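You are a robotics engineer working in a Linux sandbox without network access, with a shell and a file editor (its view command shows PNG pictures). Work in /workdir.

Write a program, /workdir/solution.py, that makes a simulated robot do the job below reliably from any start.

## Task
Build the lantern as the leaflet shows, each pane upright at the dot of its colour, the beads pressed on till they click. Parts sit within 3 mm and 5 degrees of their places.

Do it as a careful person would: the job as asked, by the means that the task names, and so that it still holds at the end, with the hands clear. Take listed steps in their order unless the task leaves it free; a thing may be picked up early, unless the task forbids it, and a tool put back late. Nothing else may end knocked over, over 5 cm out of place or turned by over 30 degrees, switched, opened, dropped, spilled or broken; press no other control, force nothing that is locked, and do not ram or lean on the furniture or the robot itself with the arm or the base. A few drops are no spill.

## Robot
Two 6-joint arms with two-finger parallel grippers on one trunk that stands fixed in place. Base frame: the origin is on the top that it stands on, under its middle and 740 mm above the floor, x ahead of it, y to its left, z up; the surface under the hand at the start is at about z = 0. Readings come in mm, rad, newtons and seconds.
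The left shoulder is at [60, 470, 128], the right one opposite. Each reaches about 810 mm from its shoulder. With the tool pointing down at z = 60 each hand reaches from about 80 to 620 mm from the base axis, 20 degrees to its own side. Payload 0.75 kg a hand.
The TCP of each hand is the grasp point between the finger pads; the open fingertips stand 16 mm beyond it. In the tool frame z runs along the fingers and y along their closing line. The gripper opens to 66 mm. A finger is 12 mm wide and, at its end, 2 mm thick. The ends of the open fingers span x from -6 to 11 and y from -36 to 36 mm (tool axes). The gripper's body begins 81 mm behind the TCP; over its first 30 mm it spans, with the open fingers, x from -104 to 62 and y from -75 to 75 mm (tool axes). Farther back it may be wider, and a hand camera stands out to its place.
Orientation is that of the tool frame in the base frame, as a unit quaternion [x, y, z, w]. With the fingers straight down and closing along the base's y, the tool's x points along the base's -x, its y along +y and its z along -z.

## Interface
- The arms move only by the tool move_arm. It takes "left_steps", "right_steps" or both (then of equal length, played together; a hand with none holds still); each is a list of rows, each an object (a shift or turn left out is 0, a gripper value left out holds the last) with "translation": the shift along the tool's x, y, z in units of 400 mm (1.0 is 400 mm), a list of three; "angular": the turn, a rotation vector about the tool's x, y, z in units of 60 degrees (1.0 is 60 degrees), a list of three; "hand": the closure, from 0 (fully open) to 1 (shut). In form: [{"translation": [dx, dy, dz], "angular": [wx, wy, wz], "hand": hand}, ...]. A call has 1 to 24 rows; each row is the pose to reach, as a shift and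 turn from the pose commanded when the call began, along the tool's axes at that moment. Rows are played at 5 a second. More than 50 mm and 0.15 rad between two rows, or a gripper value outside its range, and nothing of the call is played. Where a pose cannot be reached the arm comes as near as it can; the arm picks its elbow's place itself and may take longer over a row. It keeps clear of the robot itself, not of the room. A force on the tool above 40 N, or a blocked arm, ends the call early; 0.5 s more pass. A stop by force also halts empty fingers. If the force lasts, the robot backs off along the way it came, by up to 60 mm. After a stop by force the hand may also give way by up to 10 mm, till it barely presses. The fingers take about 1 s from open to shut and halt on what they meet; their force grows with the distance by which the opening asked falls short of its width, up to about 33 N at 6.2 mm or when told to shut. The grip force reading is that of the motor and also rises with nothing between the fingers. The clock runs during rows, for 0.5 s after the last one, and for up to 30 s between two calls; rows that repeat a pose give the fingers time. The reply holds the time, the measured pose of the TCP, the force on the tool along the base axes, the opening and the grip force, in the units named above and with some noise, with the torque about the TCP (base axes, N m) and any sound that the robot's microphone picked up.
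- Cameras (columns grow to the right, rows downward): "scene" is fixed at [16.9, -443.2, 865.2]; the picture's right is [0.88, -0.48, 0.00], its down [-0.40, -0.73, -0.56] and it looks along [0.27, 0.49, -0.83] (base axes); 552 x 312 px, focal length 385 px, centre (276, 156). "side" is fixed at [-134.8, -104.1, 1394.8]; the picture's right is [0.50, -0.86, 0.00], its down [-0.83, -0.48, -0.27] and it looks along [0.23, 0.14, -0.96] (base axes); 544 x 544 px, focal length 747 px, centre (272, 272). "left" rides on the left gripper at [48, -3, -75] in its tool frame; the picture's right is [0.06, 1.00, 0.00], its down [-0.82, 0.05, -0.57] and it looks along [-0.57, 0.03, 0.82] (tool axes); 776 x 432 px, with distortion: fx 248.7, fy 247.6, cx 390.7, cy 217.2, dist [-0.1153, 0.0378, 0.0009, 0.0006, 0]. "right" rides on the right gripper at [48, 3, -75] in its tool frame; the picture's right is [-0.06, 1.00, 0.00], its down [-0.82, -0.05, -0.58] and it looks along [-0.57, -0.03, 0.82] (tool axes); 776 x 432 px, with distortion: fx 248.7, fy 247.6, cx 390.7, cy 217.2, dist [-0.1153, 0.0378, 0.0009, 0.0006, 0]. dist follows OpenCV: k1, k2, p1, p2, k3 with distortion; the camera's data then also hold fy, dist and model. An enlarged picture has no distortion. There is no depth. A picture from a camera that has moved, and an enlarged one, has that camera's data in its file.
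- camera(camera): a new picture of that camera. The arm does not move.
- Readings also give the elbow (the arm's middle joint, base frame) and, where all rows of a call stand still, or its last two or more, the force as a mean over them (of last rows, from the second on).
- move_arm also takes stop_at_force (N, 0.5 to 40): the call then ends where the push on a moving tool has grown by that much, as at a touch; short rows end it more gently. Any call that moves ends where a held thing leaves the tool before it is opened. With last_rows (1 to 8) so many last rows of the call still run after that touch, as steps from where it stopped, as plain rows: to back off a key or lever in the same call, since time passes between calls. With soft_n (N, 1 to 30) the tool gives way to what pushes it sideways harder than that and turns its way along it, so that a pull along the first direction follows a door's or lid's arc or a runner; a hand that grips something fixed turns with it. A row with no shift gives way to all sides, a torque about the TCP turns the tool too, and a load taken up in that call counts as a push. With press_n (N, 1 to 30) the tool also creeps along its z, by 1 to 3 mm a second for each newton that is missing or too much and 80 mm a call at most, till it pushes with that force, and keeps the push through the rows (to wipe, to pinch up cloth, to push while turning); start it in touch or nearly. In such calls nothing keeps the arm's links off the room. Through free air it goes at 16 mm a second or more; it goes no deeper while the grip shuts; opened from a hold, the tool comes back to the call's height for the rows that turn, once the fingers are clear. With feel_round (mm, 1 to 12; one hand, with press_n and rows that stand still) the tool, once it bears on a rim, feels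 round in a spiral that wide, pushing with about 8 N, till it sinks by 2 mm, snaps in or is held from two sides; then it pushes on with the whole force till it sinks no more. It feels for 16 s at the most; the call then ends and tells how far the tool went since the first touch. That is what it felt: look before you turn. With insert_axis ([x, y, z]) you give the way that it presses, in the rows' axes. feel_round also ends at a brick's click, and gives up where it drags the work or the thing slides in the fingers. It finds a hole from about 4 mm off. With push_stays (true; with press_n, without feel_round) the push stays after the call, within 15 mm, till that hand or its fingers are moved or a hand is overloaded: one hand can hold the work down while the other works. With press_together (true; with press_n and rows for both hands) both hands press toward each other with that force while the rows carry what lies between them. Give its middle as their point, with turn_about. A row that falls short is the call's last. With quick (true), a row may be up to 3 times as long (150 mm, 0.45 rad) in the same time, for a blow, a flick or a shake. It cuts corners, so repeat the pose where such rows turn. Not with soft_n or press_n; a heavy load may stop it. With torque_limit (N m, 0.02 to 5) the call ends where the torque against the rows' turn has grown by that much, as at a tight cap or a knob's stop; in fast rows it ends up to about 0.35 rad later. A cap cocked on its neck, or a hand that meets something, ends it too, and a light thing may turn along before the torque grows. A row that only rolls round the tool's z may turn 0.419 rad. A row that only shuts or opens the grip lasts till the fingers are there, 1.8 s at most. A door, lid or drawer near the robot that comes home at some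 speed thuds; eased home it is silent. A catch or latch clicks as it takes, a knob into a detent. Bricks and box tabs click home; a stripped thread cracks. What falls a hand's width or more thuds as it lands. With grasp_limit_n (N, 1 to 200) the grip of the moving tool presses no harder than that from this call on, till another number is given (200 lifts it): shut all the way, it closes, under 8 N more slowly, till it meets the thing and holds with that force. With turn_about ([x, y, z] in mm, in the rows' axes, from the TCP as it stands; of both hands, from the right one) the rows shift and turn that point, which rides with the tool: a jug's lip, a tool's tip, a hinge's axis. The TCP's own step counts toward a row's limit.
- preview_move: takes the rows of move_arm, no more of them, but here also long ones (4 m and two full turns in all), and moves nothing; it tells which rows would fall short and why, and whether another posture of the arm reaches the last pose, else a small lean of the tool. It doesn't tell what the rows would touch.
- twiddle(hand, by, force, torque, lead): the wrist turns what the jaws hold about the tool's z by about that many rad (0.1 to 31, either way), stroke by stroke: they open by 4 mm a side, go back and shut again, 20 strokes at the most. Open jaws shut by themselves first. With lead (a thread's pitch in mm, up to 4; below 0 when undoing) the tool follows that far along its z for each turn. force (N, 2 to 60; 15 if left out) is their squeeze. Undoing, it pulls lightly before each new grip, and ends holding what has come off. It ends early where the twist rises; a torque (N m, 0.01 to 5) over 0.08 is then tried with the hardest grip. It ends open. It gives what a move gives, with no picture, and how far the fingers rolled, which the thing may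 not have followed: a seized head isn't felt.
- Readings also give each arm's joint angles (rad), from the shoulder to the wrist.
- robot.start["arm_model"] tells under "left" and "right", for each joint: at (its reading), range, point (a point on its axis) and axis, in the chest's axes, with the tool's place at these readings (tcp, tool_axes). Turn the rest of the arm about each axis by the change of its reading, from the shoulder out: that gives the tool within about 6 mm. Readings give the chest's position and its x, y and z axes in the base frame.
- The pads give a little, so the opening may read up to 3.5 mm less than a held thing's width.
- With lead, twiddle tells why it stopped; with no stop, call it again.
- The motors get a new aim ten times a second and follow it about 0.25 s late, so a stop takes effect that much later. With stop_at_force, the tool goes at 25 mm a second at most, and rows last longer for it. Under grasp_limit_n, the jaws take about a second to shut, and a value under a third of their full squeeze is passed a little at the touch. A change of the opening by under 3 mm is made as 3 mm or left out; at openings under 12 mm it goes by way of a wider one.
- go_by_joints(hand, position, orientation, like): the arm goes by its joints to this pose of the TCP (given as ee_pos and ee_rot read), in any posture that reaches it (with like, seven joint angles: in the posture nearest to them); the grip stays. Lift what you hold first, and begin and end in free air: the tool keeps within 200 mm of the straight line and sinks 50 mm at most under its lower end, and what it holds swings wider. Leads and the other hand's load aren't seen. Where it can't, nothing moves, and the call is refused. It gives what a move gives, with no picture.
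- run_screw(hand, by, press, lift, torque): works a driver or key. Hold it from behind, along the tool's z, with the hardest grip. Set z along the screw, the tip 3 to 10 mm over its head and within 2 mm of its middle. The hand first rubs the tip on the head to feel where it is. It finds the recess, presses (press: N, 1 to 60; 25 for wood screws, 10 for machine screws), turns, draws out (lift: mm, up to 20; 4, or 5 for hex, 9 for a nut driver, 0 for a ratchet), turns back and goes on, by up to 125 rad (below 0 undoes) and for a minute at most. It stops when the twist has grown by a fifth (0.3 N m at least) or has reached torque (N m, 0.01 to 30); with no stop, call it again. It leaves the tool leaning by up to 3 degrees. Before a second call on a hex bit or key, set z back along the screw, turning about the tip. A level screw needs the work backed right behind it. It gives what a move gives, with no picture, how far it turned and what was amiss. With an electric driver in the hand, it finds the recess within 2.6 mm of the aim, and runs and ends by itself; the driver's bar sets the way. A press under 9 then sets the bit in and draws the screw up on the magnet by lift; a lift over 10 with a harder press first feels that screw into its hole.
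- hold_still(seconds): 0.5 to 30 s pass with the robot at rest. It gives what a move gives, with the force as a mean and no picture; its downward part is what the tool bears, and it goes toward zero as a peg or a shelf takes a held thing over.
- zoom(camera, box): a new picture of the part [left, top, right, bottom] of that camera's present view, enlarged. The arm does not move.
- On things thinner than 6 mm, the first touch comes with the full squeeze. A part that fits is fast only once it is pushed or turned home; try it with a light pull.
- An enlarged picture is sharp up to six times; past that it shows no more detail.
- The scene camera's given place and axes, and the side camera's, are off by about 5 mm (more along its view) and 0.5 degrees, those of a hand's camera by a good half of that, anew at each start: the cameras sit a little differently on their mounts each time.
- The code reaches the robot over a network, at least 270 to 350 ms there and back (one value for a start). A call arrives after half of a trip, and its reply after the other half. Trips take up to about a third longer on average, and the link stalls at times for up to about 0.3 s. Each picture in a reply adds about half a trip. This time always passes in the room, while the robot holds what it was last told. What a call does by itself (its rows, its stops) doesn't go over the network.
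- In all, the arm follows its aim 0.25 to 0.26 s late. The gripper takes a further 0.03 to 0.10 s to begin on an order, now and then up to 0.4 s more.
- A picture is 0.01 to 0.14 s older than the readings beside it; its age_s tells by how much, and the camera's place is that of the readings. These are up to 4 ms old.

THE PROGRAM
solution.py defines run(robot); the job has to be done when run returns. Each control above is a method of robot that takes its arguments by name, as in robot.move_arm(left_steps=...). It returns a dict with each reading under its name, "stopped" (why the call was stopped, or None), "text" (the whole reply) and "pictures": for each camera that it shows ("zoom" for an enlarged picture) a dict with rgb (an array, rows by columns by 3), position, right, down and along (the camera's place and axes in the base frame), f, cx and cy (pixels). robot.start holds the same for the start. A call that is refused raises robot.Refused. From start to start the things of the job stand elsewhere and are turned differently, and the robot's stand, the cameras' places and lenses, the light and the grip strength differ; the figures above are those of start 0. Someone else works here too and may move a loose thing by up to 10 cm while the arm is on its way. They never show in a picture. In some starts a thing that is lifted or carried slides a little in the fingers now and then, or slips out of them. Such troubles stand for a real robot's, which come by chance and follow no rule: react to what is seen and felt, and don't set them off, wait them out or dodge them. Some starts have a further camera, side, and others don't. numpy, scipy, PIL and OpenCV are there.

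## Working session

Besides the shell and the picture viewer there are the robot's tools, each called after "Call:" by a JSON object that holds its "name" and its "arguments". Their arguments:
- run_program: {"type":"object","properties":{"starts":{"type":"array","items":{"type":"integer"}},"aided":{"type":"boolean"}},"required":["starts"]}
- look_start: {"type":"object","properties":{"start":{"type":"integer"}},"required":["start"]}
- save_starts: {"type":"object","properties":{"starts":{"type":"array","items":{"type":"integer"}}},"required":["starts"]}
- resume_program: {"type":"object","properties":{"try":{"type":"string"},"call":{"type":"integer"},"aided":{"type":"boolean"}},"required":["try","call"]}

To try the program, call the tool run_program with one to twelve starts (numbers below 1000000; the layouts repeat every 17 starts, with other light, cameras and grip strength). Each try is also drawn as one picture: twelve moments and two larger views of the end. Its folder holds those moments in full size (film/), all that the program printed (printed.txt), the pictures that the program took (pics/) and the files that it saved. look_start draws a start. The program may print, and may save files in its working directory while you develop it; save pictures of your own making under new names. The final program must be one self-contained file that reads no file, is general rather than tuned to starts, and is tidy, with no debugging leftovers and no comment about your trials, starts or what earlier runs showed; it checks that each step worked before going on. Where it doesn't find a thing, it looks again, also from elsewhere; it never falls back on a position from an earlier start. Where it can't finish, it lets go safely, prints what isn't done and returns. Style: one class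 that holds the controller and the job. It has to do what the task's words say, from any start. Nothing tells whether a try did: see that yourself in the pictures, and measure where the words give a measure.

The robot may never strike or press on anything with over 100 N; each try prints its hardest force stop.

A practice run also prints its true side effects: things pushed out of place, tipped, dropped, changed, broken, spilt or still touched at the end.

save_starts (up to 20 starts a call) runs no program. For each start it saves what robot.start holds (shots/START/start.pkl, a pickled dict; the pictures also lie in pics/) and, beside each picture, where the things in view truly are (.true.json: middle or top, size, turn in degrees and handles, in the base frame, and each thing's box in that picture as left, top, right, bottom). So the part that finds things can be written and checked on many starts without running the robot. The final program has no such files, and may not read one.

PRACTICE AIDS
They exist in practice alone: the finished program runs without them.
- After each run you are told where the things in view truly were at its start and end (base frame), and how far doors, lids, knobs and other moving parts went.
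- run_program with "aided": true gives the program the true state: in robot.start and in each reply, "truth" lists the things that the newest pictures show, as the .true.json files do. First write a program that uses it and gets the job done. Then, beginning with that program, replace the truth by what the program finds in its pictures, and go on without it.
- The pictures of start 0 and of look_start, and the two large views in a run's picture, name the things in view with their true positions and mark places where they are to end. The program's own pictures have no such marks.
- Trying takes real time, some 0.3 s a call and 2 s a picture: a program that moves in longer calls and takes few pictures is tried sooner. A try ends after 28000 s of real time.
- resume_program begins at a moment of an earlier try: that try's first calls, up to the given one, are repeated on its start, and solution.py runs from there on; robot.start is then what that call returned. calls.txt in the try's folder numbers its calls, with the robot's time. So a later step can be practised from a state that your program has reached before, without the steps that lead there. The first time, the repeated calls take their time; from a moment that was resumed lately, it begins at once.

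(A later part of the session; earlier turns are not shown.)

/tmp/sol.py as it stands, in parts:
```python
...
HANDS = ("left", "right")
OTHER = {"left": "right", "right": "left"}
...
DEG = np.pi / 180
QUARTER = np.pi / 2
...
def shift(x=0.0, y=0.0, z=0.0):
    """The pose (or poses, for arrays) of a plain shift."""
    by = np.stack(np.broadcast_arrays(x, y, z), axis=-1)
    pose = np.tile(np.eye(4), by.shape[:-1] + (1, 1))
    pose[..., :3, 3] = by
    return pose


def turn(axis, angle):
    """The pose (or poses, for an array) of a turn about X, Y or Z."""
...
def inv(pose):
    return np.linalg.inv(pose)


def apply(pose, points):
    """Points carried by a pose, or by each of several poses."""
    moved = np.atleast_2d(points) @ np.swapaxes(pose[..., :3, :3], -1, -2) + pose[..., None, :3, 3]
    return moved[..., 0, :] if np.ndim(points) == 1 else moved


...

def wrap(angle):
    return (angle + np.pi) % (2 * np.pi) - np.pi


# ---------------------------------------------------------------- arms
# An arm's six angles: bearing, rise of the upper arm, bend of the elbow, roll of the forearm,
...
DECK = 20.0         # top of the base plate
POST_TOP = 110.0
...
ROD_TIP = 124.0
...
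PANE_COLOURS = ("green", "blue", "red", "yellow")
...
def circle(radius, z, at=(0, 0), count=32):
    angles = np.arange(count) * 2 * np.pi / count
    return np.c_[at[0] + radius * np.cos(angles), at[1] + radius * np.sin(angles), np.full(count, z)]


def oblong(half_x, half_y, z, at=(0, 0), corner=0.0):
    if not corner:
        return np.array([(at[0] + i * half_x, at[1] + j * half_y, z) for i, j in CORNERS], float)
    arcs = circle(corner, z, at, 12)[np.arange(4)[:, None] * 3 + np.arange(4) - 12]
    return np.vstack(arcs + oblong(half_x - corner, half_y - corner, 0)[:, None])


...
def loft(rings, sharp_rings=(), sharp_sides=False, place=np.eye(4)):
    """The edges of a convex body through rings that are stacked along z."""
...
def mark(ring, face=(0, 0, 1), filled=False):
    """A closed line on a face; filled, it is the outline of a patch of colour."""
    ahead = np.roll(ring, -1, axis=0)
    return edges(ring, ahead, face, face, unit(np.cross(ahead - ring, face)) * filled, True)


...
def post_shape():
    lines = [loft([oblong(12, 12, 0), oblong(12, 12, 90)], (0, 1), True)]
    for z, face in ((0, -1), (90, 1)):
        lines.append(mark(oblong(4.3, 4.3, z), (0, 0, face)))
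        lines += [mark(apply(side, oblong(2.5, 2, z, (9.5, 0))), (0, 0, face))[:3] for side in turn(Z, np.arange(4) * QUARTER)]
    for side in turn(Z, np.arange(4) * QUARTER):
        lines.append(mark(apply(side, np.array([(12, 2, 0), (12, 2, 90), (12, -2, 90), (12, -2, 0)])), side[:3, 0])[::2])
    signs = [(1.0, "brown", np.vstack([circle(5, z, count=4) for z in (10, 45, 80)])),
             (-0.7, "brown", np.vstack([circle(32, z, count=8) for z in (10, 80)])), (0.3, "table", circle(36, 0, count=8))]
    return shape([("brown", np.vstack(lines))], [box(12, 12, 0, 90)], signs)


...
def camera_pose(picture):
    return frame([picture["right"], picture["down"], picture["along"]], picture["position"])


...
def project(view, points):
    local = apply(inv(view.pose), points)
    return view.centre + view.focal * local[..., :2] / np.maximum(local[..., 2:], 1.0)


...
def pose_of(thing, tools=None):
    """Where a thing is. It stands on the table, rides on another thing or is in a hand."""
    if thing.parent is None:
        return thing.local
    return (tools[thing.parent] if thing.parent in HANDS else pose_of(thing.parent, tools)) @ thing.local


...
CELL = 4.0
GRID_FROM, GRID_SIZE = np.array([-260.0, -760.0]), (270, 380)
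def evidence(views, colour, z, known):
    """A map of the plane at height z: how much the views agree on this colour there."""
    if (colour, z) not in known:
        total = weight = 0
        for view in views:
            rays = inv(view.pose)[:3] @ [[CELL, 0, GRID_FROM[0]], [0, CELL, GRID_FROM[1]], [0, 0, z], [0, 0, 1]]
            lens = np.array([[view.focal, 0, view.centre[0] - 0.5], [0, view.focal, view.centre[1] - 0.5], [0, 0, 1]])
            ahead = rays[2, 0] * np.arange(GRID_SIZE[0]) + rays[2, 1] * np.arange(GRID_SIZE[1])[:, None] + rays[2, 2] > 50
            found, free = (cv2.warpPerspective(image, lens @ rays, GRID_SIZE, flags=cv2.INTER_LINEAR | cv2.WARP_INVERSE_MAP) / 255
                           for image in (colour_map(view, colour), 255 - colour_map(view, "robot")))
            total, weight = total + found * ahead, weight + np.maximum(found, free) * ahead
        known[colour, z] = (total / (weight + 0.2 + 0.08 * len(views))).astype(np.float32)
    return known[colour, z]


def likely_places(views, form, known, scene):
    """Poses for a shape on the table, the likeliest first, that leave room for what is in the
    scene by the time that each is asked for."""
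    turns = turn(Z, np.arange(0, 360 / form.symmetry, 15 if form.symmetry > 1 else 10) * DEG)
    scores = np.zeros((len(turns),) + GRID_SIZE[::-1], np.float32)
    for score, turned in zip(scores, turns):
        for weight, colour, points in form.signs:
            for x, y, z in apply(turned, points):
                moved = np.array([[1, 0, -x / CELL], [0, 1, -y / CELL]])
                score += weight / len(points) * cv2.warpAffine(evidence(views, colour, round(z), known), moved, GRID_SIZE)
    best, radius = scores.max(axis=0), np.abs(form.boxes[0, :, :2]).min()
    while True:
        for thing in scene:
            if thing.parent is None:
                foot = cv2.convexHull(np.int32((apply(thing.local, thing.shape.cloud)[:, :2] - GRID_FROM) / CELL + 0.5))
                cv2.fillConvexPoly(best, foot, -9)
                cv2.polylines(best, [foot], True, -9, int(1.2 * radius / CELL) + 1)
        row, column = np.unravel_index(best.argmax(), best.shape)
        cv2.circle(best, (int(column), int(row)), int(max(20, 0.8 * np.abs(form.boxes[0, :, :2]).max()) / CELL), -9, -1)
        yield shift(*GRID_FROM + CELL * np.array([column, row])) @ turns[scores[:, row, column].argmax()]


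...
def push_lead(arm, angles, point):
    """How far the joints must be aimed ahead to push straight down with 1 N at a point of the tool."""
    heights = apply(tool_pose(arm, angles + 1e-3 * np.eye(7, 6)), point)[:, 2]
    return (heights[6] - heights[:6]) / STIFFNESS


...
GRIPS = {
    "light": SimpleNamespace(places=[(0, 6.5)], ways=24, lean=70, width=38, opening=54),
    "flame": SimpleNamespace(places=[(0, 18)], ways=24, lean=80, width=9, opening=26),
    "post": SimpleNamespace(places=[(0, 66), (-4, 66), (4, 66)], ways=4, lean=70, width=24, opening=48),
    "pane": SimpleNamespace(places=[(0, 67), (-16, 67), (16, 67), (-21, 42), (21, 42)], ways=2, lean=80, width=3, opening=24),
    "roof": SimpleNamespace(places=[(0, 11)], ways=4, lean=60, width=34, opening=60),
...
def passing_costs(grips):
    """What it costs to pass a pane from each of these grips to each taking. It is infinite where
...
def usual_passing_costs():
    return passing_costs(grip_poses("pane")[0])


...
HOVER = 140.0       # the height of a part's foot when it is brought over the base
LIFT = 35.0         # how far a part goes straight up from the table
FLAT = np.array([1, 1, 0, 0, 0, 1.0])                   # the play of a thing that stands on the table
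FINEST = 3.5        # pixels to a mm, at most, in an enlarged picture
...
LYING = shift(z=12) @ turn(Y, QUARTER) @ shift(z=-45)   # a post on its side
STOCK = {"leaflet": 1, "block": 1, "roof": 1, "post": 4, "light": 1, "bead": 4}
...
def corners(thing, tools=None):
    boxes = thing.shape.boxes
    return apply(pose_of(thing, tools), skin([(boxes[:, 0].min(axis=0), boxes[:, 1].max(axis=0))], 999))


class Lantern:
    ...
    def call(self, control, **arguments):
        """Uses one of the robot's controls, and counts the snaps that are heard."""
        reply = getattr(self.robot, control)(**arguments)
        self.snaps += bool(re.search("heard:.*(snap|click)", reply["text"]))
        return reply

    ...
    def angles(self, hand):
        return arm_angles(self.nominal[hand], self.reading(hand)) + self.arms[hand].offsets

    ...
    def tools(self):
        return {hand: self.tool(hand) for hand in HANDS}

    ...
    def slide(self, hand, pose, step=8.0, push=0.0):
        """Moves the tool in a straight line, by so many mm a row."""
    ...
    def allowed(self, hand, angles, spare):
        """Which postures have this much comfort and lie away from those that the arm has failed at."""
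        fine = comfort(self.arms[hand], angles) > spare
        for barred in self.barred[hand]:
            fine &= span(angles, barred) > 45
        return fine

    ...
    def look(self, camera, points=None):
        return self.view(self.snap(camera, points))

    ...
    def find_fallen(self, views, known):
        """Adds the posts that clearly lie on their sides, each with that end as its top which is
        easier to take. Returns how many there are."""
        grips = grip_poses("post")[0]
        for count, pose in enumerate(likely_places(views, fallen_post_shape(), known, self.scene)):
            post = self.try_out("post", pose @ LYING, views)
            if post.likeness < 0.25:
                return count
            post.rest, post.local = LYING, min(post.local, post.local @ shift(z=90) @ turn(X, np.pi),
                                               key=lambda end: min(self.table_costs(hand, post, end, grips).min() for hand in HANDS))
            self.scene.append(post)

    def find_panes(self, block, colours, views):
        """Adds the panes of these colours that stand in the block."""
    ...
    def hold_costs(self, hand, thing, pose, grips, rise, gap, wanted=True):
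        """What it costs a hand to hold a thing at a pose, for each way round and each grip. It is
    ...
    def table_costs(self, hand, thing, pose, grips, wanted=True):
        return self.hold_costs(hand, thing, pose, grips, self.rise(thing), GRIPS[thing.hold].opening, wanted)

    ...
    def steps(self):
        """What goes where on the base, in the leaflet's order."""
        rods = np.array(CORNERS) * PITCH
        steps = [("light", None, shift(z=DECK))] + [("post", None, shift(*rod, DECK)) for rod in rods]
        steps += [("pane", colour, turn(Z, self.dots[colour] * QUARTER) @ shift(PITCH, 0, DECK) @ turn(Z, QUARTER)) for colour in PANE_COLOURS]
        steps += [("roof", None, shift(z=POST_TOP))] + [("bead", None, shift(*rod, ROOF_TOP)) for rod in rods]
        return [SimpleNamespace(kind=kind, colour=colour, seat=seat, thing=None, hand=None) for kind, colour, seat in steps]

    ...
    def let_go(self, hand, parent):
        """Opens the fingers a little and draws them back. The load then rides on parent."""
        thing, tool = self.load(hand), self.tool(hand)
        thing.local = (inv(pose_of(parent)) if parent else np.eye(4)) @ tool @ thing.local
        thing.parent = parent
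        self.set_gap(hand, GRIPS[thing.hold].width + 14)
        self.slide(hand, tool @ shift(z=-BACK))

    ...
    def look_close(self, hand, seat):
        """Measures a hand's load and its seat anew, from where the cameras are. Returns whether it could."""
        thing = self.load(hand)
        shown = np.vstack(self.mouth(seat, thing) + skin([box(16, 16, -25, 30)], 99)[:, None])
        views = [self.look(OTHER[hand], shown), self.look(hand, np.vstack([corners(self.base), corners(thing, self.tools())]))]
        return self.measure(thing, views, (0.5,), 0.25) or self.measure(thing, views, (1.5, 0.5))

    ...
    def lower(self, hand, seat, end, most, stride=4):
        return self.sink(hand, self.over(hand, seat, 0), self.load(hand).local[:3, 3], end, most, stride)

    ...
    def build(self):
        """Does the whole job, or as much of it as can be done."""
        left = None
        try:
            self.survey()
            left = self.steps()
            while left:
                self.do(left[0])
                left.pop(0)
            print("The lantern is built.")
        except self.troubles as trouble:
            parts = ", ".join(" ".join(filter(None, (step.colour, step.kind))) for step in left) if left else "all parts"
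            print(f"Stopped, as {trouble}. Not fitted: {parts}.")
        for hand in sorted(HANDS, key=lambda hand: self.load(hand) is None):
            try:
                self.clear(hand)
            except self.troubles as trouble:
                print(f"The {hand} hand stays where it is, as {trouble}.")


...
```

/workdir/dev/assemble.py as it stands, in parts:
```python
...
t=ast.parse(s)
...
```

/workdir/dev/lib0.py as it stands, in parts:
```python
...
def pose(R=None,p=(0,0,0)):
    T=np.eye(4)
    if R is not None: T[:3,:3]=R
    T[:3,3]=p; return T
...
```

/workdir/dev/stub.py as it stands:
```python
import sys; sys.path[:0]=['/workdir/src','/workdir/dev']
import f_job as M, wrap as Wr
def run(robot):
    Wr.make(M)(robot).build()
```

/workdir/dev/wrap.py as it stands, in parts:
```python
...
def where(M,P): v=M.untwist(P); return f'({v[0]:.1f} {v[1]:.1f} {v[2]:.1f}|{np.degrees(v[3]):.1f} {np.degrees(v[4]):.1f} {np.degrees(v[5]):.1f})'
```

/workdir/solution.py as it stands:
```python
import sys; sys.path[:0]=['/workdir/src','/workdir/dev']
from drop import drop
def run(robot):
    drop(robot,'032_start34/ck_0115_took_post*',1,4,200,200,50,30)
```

```bash
cd /workdir && grep -n "wrap(" dev/traces.py dev/dry.py | head -3; awk 'length>120 {print FILENAME":"FNR": "$0}' src/*.py
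```

```text
src/b_shapes.py:107:         lines += [("wood", loft([oblong(4, 4, DECK, at), oblong(4, 4, 112, at), oblong(2.7, 2.7, 116, at)], (0,), True)),
src/b_shapes.py:123:         lines += [mark(apply(side, oblong(2.5, 2, z, (9.5, 0))), (0, 0, face))[:3] for side in turn(Z, np.arange(4) * QUARTER)]
src/b_shapes.py:125:         lines.append(mark(apply(side, np.array([(12, 2, 0), (12, 2, 90), (12, -2, 90), (12, -2, 0)])), side[:3, 0])[::2])
src/b_shapes.py:127:              (-0.7, "brown", np.vstack([circle(32, z, count=8) for z in (10, 80)])), (0.3, "table", circle(36, 0, count=8))]
src/c_vision.py:12:     return SimpleNamespace(rgb=picture["rgb"], balance=np.float32(balance), focal=picture["f"], pose=camera_pose(picture),
src/c_vision.py:36:         hue, *others = cv2.split(cv2.cvtColor(cv2.GaussianBlur(view.rgb / view.balance, (0, 0), 0.8), cv2.COLOR_RGB2HSV))
src/c_vision.py:280:             ahead = rays[2, 0] * np.arange(GRID_SIZE[0]) + rays[2, 1] * np.arange(GRID_SIZE[1])[:, None] + rays[2, 2] > 50
src/c_vision.py:281:             found, free = (cv2.warpPerspective(image, lens @ rays, GRID_SIZE, flags=cv2.INTER_LINEAR | cv2.WARP_INVERSE_MAP) / 255
src/c_vision.py:297:                 score += weight / len(points) * cv2.warpAffine(evidence(views, colour, round(z), known), moved, GRID_SIZE)
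src/d_calib.py:11:     return SimpleNamespace(root=nominal.root @ twist(errors[6:12]), links=nominal.links, offsets=errors[:6], usual=errors[:6],
src/e_body.py:102:     "pane": SimpleNamespace(places=[(0, 67), (-16, 67), (16, 67), (-21, 42), (21, 42)], ways=2, lean=80, width=3, opening=24),
src/e_body.py:113:     x, z, tilt = np.array([(x, z, lean * DEG) for x, z in grip.places for lean in range(-grip.lean, grip.lean + 1, 10)]).T
src/f_job.py:18: ENTRY = {"light": 5.0, "post": ROD_TIP - DECK, "pane": POST_TOP - DECK, "roof": ROD_TIP - POST_TOP, "bead": ROD_TIP - ROOF_TOP}
src/f_job.py:105:             self.reply = self.call("go_by_joints", hand=hand, position=pose[:3, 3].tolist(), like=self.reply[hand + "_joint angles"],
src/f_job.py:127:             rows = [{"translation": (move[:3] / 400).tolist(), "angular": (move[3:] / (60 * DEG)).tolist(), **closure} for move in moves]
src/f_job.py:179:             count = int(8 * max(np.linalg.norm(steps[:, :3], axis=1).max() / 36, np.linalg.norm(steps[:, 3:], axis=1).max() / 0.11) / speed) + 1
src/f_job.py:240:             return all(np.all(self.clearance(hand, way[i::3], obstacles=obstacles) > need[i::3]) for i in range(min(3, len(way))))
src/f_job.py:245:         near = [arm_angles(arm, moved) for far in (60, 130, 220) for moved in (shift(z=far) @ poses, poses @ shift(z=-far))]
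src/f_job.py:247:         mixed = ends[0] + self.rng.uniform(0, 1, (60, 6)) * (ends[1] - ends[0]) + self.rng.normal((0, 0.35, 0, 0, 0, 0), 0.25, (60, 6))
src/f_job.py:280:             pixels = project(SimpleNamespace(pose=pose, focal=lens["f"], centre=(lens["cx"], lens["cy"])), points).clip(0, size)
src/f_job.py:285:         picture = self.call("zoom", camera=camera, box=np.r_[low, high].clip(0, np.tile(size, 2)).tolist())["pictures"]["zoom"]
src/f_job.py:311:         bearing, elevation, distance = (part.ravel() for part in np.meshgrid(np.arange(0, 360, 15) * DEG, np.array(elevations) * DEG, distances))
src/f_job.py:365:             angles, sights, shown = self.viewpoints(hand, points, (50, 65, 80), (470, 540), range(-180, 180, 30), aside=12)
src/f_job.py:389:             novelty = np.min([np.linalg.norm((angles - old) * (2, 1.5, 1.5, 1, 1, 0.5), axis=1) for old in visited], axis=0)
src/f_job.py:419:             sightings = [(shot.camera, shot.angles[shot.camera], inv(view.pose) @ self.base.local) for shot, view in pairs]
src/f_job.py:422:             close = [shot for shot in close if not any(shot is other and miss > limit for (other, _), miss in zip(pairs, misses))]
src/f_job.py:423:         colours = np.array([sum(sample(colour_map(view, colour), project(view, dots)[None])[0] for _, view in pairs) for colour in PANE_COLOURS])
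src/f_job.py:424:         self.dots = dict(zip(PANE_COLOURS, max(itertools.permutations(range(4)), key=lambda order: colours[range(4), order].sum())))
src/f_job.py:459:                                                key=lambda end: min(self.table_costs(hand, post, end, grips).min() for hand in HANDS))
src/f_job.py:469:         choices = [[fits[pair] for pair in zip(colours, slots)] for slots in itertools.permutations(SLOTS, len(colours))]
src/f_job.py:470:         self.scene += [pane for pane in max(choices, key=lambda panes: sum(p.likeness for p in panes)) if pane.likeness > 0.12]
src/f_job.py:483:                     self.find_panes(max(found, key=lambda t: t.likeness), [c for c in PANE_COLOURS if c not in taken], views)
src/f_job.py:539:         self.table = np.float32([pose_of(t)[:2, 3] for t in self.scene if t.likeness > 0.22] + [arm.root[:2, 3] for arm in self.arms.values()])
src/f_job.py:550:         fine = self.allowed(hand, angles, 0.04 * margin).all(axis=0) & (np.abs(angles - angles[0]).max(axis=(0, 3)) < 1) & wanted
src/f_job.py:555:             cost = (7 / np.maximum(room, 3)) ** 2 + 0.12 / np.maximum(spare[fine], 0.04) + np.abs(angles[0, fine, 3]) / 4
src/f_job.py:563:         return 14 * cramped + self.hold_costs(hand, thing, pose, grips, HOVER - pose[2, 3], GRIPS[thing.hold].width + 14, wanted)
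src/f_job.py:593:                 on = min((self.table_costs(taker, thing, spot, new_grips, np.isfinite(end)) + end).min() for taker, end in ends.items())
src/f_job.py:601:             ends = {h: np.minimum(ends[h], 10 + (usual_passing_costs() + np.tile(ends[OTHER[h]], 2)).min(axis=1)) for h in HANDS}
src/f_job.py:602:         sums = costs[:, None] + (passing_costs(grips) if len(grips) == 1 else usual_passing_costs()) + np.tile(ends[taker], 2)
src/f_job.py:610:             spare = np.min([np.minimum(comfort(self.arms[h], a), 0.6) - np.abs(a[..., 3]) / 10 for h, a in angles.items()], axis=(0, 1))
src/f_job.py:612:                 room = min(self.clearance(h, a[:, i], gap, self.obstacles(h, thing, other_arm=False)).min() for h, a in angles.items())
src/f_job.py:614:                     yield SimpleNamespace(cost=sums[give, take] + 0.3 / spare[i], grip=give, spot=spots[i], taking=pane_takings()[take])
src/f_job.py:625:             ways += itertools.islice((self.handovers if thing.kind == "pane" else self.relays)(hand, thing, grips, costs, ends), 4)
src/f_job.py:632:         starts = [(thing, hand, extras + self.table_costs(hand, thing, pose_of(thing), grips)) for thing in things for hand in HANDS]
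src/f_job.py:647:         steps += [("pane", colour, turn(Z, self.dots[colour] * QUARTER) @ shift(PITCH, 0, DECK) @ turn(Z, QUARTER)) for colour in PANE_COLOURS]
src/f_job.py:649:         return [SimpleNamespace(kind=kind, colour=colour, seat=seat, thing=None, hand=None) for kind, colour, seat in steps]
src/f_job.py:706:             angles, sights, share = self.viewpoints(watcher, shown, (20, 32, 44, 56), (200, 260, 340, 460), range(-160, 180, 40))
src/f_job.py:710:         extras = 0.7 * (merits + crossing).max(axis=1, initial=0) if along is None else 1.5 * np.minimum(np.abs(level @ along[:2]), 0.93)
src/f_job.py:794:         views = [self.look(OTHER[hand], shown), self.look(hand, np.vstack([corners(self.base), corners(thing, self.tools())]))]
src/f_job.py:824:             going = self.slide(hand, shift(z=aim) @ pose, min(stride / 3, 2.5), force * push_lead(arm, drive.goal, foot))
src/f_job.py:849:             if self.lower(hand, aim, max(entry - 6, 0), 10 if thing.kind == "bead" else 5) < inside or self.snaps > snaps:
src/f_job.py:956:         spare = [t for t in spare if t.parent is self.base] or spare[:STOCK.get(step.kind, 1) - sum(t.seated for t in alike)]
src/f_job.py:1031:             parts = ", ".join(" ".join(filter(None, (step.colour, step.kind))) for step in left) if left else "all parts"
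```

```bash
cd /workdir && rm -rf /tmp/src_pre && cp -r src /tmp/src_pre && cat > /tmp/wrap_patch.py <<'PEOF'
def patch(name,pairs):
    p=f'/workdir/src/{name}.py'; s=open(p).read()
    for a,b in pairs:
        assert s.count(a)==1,(name,s.count(a),a)
        s=s.replace(a,b)
    open(p,'w').write(s)
patch('a_head',[('''

def wrap(angle):
    return (angle + np.pi) % (2 * np.pi) - np.pi
''','')])
patch('b_shapes',[
('''        lines += [("wood", loft([oblong(4, 4, DECK, at), oblong(4, 4, 112, at), oblong(2.7, 2.7, 116, at)], (0,), True)),
                  ("wood", loft([circle(r, z, at, 16) for r, z in ((2.7, 116), (3, 121), (3, 123), (2, ROD_TIP))]))]
''','''        rod = loft([oblong(half, half, z, at) for half, z in ((4, DECK), (4, 112), (2.7, 116))], (0,), True)
        tip = loft([circle(r, z, at, 16) for r, z in ((2.7, 116), (3, 121), (3, 123), (2, ROD_TIP))])
        lines += [("wood", rod), ("wood", tip)]
'''),
('''    lines = [loft([oblong(12, 12, 0), oblong(12, 12, 90)], (0, 1), True)]
''','''    lines = [loft([oblong(12, 12, 0), oblong(12, 12, 90)], (0, 1), True)]
    sides, groove = turn(Z, np.arange(4) * QUARTER), np.array([(12, 2, 0), (12, 2, 90), (12, -2, 90), (12, -2, 0)])
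'''),
('''[:3] for side in turn(Z, np.arange(4) * QUARTER)]
    for side in turn(Z, np.arange(4) * QUARTER):
        lines.append(mark(apply(side, np.array([(12, 2, 0), (12, 2, 90), (12, -2, 90), (12, -2, 0)])), side[:3, 0])[::2])
''','''[:3] for side in sides]
    lines += [mark(apply(side, groove), side[:3, 0])[::2] for side in sides]
'''),
('''for z in (10, 80)])), (0.3, "table", circle(36, 0, count=8))]''','''for z in (10, 80)])),
             (0.3, "table", circle(36, 0, count=8))]'''),
])
patch('c_vision',[
('''focal=picture["f"], pose=camera_pose(picture),
                           centre=np.array([picture["cx"], picture["cy"]]), camera=camera, maps={}, tools={}, robot=[])''',
'''focal=picture["f"],
                           centre=np.array([picture["cx"], picture["cy"]]), pose=camera_pose(picture),
                           camera=camera, maps={}, tools={}, robot=[])'''),
('''        hue, *others = cv2.split(cv2.cvtColor(cv2.GaussianBlur(view.rgb / view.balance, (0, 0), 0.8), cv2.COLOR_RGB2HSV))
''','''        smooth = cv2.GaussianBlur(view.rgb / view.balance, (0, 0), 0.8)
        hue, *others = cv2.split(cv2.cvtColor(smooth, cv2.COLOR_RGB2HSV))
'''),
('''        total = weight = 0
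''','''        total = weight = 0
        rows, columns = np.ogrid[:GRID_SIZE[1], :GRID_SIZE[0]]
        flags = cv2.INTER_LINEAR | cv2.WARP_INVERSE_MAP
'''),
('''rays[2, 0] * np.arange(GRID_SIZE[0]) + rays[2, 1] * np.arange(GRID_SIZE[1])[:, None] + rays[2, 2] > 50''','''rays[2, 0] * columns + rays[2, 1] * rows + rays[2, 2] > 50'''),
('''GRID_SIZE, flags=cv2.INTER_LINEAR | cv2.WARP_INVERSE_MAP) / 255''','''GRID_SIZE, flags=flags) / 255'''),
('''                moved = np.array([[1, 0, -x / CELL], [0, 1, -y / CELL]])
                score += weight / len(points) * cv2.warpAffine(evidence(views, colour, round(z), known), moved, GRID_SIZE)
''','''                found, moved = evidence(views, colour, round(z), known), np.c_[np.eye(2), (-x / CELL, -y / CELL)]
                score += weight / len(points) * cv2.warpAffine(found, moved, GRID_SIZE)
'''),
])
patch('d_calib',[
('''links=nominal.links, offsets=errors[:6], usual=errors[:6],
''','''links=nominal.links,
                           offsets=errors[:6], usual=errors[:6],
'''),
])
patch('e_body',[
('''(21, 42)], ways=2, lean=80''','''(21, 42)],
                            ways=2, lean=80'''),
('''    x, z, tilt = np.array([(x, z, lean * DEG) for x, z in grip.places for lean in range(-grip.lean, grip.lean + 1, 10)]).T
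''','''    leans = np.arange(-grip.lean, grip.lean + 1, 10) * DEG
    x, z, tilt = np.array([(x, z, lean) for x, z in grip.places for lean in leans]).T
'''),
])
patch('f_job',[
('''"pane": POST_TOP - DECK, "roof"''','''"pane": POST_TOP - DECK,
         "roof"'''),
('''position=pose[:3, 3].tolist(), like=self.reply[hand + "_joint angles"],
                                   orientation=Rotation.from_matrix(pose[:3, :3]).as_quat().tolist())''',
'''position=pose[:3, 3].tolist(),
                                   orientation=Rotation.from_matrix(pose[:3, :3]).as_quat().tolist(),
                                   like=self.reply[hand + "_joint angles"])'''),
('''.tolist(), **closure} for move in moves]''','''.tolist(), **closure}
                    for move in moves]'''),
('''            count = int(8 * max(np.linalg.norm(steps[:, :3], axis=1).max() / 36, np.linalg.norm(steps[:, 3:], axis=1).max() / 0.11) / speed) + 1
''','''            shifted, turned = np.linalg.norm(steps.reshape(-1, 2, 3), axis=2).max(axis=0)
            count = int(8 * max(shifted / 36, turned / 0.11) / speed) + 1
'''),
('''> need[i::3]) for i in range(min(3, len(way))))''','''> need[i::3])
                       for i in range(min(3, len(way))))'''),
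('''for far in (60, 130, 220) for moved in''','''for far in (60, 130, 220)
                for moved in'''),
('''(ends[1] - ends[0]) + self.rng.normal((0, 0.35, 0, 0, 0, 0), 0.25, (60, 6))''','''(ends[1] - ends[0])
        mixed += self.rng.normal((0, 0.35, 0, 0, 0, 0), 0.25, (60, 6))'''),
('''            pixels = project(SimpleNamespace(pose=pose, focal=lens["f"], centre=(lens["cx"], lens["cy"])), points).clip(0, size)
''','''            eye = SimpleNamespace(pose=pose, focal=lens["f"], centre=(lens["cx"], lens["cy"]))
            pixels = project(eye, points).clip(0, size)
'''),
('''        picture = self.call("zoom", camera=camera, box=np.r_[low, high].clip(0, np.tile(size, 2)).tolist())["pictures"]["zoom"]
''','''        part = np.r_[low, high].clip(0, np.tile(size, 2))
        picture = self.call("zoom", camera=camera, box=part.tolist())["pictures"]["zoom"]
'''),
('''        bearing, elevation, distance = (part.ravel() for part in np.meshgrid(np.arange(0, 360, 15) * DEG, np.array(elevations) * DEG, distances))
''','''        grid = np.meshgrid(np.arange(0, 360, 15) * DEG, np.array(elevations) * DEG, distances)
        bearing, elevation, distance = map(np.ravel, grid)
'''),
('''(470, 540), range(-180, 180, 30), aside=12)''','''(470, 540), range(-180, 180, 30), 12)'''),
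('''            novelty = np.min([np.linalg.norm((angles - old) * (2, 1.5, 1.5, 1, 1, 0.5), axis=1) for old in visited], axis=0)
''','''            novelty = np.linalg.norm((angles[:, None] - visited) * (2, 1.5, 1.5, 1, 1, 0.5), axis=2).min(axis=1)
'''),
('''inv(view.pose) @ self.base.local) for shot, view in pairs]''','''inv(view.pose) @ self.base.local)
                         for shot, view in pairs]'''),
('''            close = [shot for shot in close if not any(shot is other and miss > limit for (other, _), miss in zip(pairs, misses))]
''','''            strays = [id(shot) for (shot, _), miss in zip(pairs, misses) if miss > limit]
            close = [shot for shot in close if id(shot) not in strays]
'''),
('''for _, view in pairs) for colour in PANE_COLOURS])
        self.dots = dict(zip(PANE_COLOURS, max(itertools.permutations(range(4)), key=lambda order: colours[range(4), order].sum())))
''','''for _, view in pairs)
                            for colour in PANE_COLOURS])
        sides = max(itertools.permutations(range(4)), key=lambda order: colours[range(4), order].sum())
        self.dots = dict(zip(PANE_COLOURS, sides))
'''),
('''            post.rest, post.local = LYING, min(post.local, post.local @ shift(z=90) @ turn(X, np.pi),
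                                               key=lambda end: min(self.table_costs(hand, post, end, grips).min() for hand in HANDS))
''','''            ends = [post.local, post.local @ shift(z=90) @ turn(X, np.pi)]
            costs = [min(self.table_costs(hand, post, end, grips).min() for hand in HANDS) for end in ends]
            post.rest, post.local = LYING, ends[np.argmin(costs)]
'''),
('''zip(colours, slots)] for slots in''','''zip(colours, slots)]
                   for slots in'''),
('''        self.scene += [pane for pane in max(choices, key=lambda panes: sum(p.likeness for p in panes)) if pane.likeness > 0.12]
''','''        best = max(choices, key=lambda panes: sum(pane.likeness for pane in panes))
        self.scene += [pane for pane in best if pane.likeness > 0.12]
'''),
('''                    self.find_panes(max(found, key=lambda t: t.likeness), [c for c in PANE_COLOURS if c not in taken], views)
''','''                    colours = [colour for colour in PANE_COLOURS if colour not in taken]
                    self.find_panes(max(found, key=lambda t: t.likeness), colours, views)
'''),
('''if t.likeness > 0.22] + [arm.root''','''if t.likeness > 0.22]
                                + [arm.root'''),
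('''        fine = self.allowed(hand, angles, 0.04 * margin).all(axis=0) & (np.abs(angles - angles[0]).max(axis=(0, 3)) < 1) & wanted
''','''        smooth = np.abs(angles - angles[0]).max(axis=(0, 3)) < 1
        fine = self.allowed(hand, angles, 0.04 * margin).all(axis=0) & smooth & wanted
'''),
('''            cost = (7 / np.maximum(room, 3)) ** 2 + 0.12 / np.maximum(spare[fine], 0.04) + np.abs(angles[0, fine, 3]) / 4
            costs[fine] = np.where(room > 2 * margin, cost, np.inf)
''','''            strain = 0.12 / np.maximum(spare[fine], 0.04) + np.abs(angles[0, fine, 3]) / 4
            costs[fine] = np.where(room > 2 * margin, (7 / np.maximum(room, 3)) ** 2 + strain, np.inf)
'''),
('''        return 14 * cramped + self.hold_costs(hand, thing, pose, grips, HOVER - pose[2, 3], GRIPS[thing.hold].width + 14, wanted)
''','''        gap = GRIPS[thing.hold].width + RELEASE
        return 14 * cramped + self.hold_costs(hand, thing, pose, grips, HOVER - pose[2, 3], gap, wanted)
'''),
('''GRIPS[thing.hold].width + 14)
        self.slide''','''GRIPS[thing.hold].width + RELEASE)
        self.slide'''),
('''FLAT = np.array''','''RELEASE = 14.0      # how far the fingers open to let a part go
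FLAT = np.array'''),
('''+ end).min() for taker, end in ends.items())''','''+ end).min()
                         for taker, end in ends.items())'''),
('''.min(axis=1)) for h in HANDS}
        sums = costs[:, None] + (passing_costs(grips) if len(grips) == 1 else usual_passing_costs()) + np.tile(ends[taker], 2)
''','''.min(axis=1))
                    for h in HANDS}
        passes = passing_costs(grips) if len(grips) == 1 else usual_passing_costs()
        sums = costs[:, None] + passes + np.tile(ends[taker], 2)
'''),
('''/ 10 for h, a in angles.items()], axis=(0, 1))''','''/ 10
                            for h, a in angles.items()], axis=(0, 1))'''),
('''other_arm=False)).min() for h, a in angles.items())''','''other_arm=False)).min()
                           for h, a in angles.items())'''),
('''grip=give, spot=spots[i], taking''','''grip=give, spot=spots[i],
                                          taking'''),
('''            ways += itertools.islice((self.handovers if thing.kind == "pane" else self.relays)(hand, thing, grips, costs, ends), 4)
''','''            changes = self.handovers if thing.kind == "pane" else self.relays
            ways += itertools.islice(changes(hand, thing, grips, costs, ends), 4)
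'''),
('''pose_of(thing), grips)) for thing in things''','''pose_of(thing), grips))
                  for thing in things'''),
('''@ turn(Z, QUARTER)) for colour in PANE_COLOURS]''','''@ turn(Z, QUARTER))
                  for colour in PANE_COLOURS]'''),
('''hand=None) for kind, colour, seat in steps]''','''hand=None)
                for kind, colour, seat in steps]'''),
('''(200, 260, 340, 460), range(-160, 180, 40))''','''(200, 260, 340, 460),
                                                    range(-160, 180, 40))'''),
('''        extras = 0.7 * (merits + crossing).max(axis=1, initial=0) if along is None else 1.5 * np.minimum(np.abs(level @ along[:2]), 0.93)
''','''        if along is None:
            extras = 0.7 * (merits + crossing).max(axis=1, initial=0)
        else:
            extras = 1.5 * np.minimum(np.abs(level @ along[:2]), 0.93)
'''),
('''        views = [self.look(OTHER[hand], shown), self.look(hand, np.vstack([corners(self.base), corners(thing, self.tools())]))]
''','''        whole = np.vstack([corners(self.base), corners(thing, self.tools())])
        views = [self.look(OTHER[hand], shown), self.look(hand, whole)]
'''),
('''            going = self.slide(hand, shift(z=aim) @ pose, min(stride / 3, 2.5), force * push_lead(arm, drive.goal, foot))
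''','''            push = force * push_lead(arm, drive.goal, foot)
            going = self.slide(hand, shift(z=aim) @ pose, min(stride / 3, 2.5), push)
'''),
('''            if self.lower(hand, aim, max(entry - 6, 0), 10 if thing.kind == "bead" else 5) < inside or self.snaps > snaps:
                if self.snaps > snaps or not self.look_close(hand, seat):
                    return self.snaps > snaps
''','''            height = self.lower(hand, aim, max(entry - 6, 0), 10 if thing.kind == "bead" else 5)
            if self.snaps > snaps:
                return True
            if height < inside:
                if not self.look_close(hand, seat):
                    return self.snaps > snaps
'''),
('''        spare = [t for t in spare if t.parent is self.base] or spare[:STOCK.get(step.kind, 1) - sum(t.seated for t in alike)]
''','''        needed = STOCK.get(step.kind, 1) - sum(t.seated for t in alike)
        spare = [t for t in spare if t.parent is self.base] or spare[:needed]
'''),
('''            parts = ", ".join(" ".join(filter(None, (step.colour, step.kind))) for step in left) if left else "all parts"
            print(f"Stopped, as {trouble}. Not fitted: {parts}.")
''','''            parts = [f"{step.colour} pane" if step.colour else step.kind for step in left] or ["all parts"]
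            print(f"Stopped, as {trouble}. Not fitted: {', '.join(parts)}.")
'''),
('''        left = None
''','''        left = []
'''),
])
PEOF
python3 /tmp/wrap_patch.py && python3 dev/assemble.py /tmp/sol.py && awk 'length>120 {print FILENAME":"FNR": "$0}' src/*.py; cd dev && OMP_NUM_THREADS=1 python3 dry.py 1 4 13 15 2>&1 | tail -12 | cut -c1-250
```

```text
unused: ['score']
likely_places {'score'}
1895 lines; 0 over 120; 0 over 140; max 120
1 OK  [370. -48.]  li:L10_R0 po:R10 po:R20 po:R20 po:L20 pa:R20 pa:R10 pa:R40 pa:R10 ro:L30 be:R10 be:R10 be:R20 be:R20 22s
4 OK  [ 95. 269.]  li:L0 po:L10 po:L10 po:L10 po:L20 pa:R60~L30 pa:R60~L30 pa:R60~L30 pa:R60~L30 ro:L10 be:L10 be:L30 be:L30 be:R20_L10 32s
13 OK  [467. -24.]  li:L50f po:L50 po:L30 po:L40 po:L10_R30 pa:R20 pa:R50~L40 pa:R20 pa:R40 ro:L40 be:L30 be:L20 be:R20 be:R20 23s
15 OK  [275.  50.]  li:L0 po:R20 po:L10 po:L10 po:L10 pa:R50~L40 pa:R20 pa:R20 pa:R20 ro:L10 be:L10 be:L10 be:L10 be:R10 20s
```

```bash
cd /workdir && cp dev/stub.py solution.py && rm -rf /tmp/src_038 && cp -r src /tmp/src_038 && df -h /workdir | tail -1 && du -sh runs
```

```text
/dev/vda        252G   11G   71G  13% /
8.7G	runs
```

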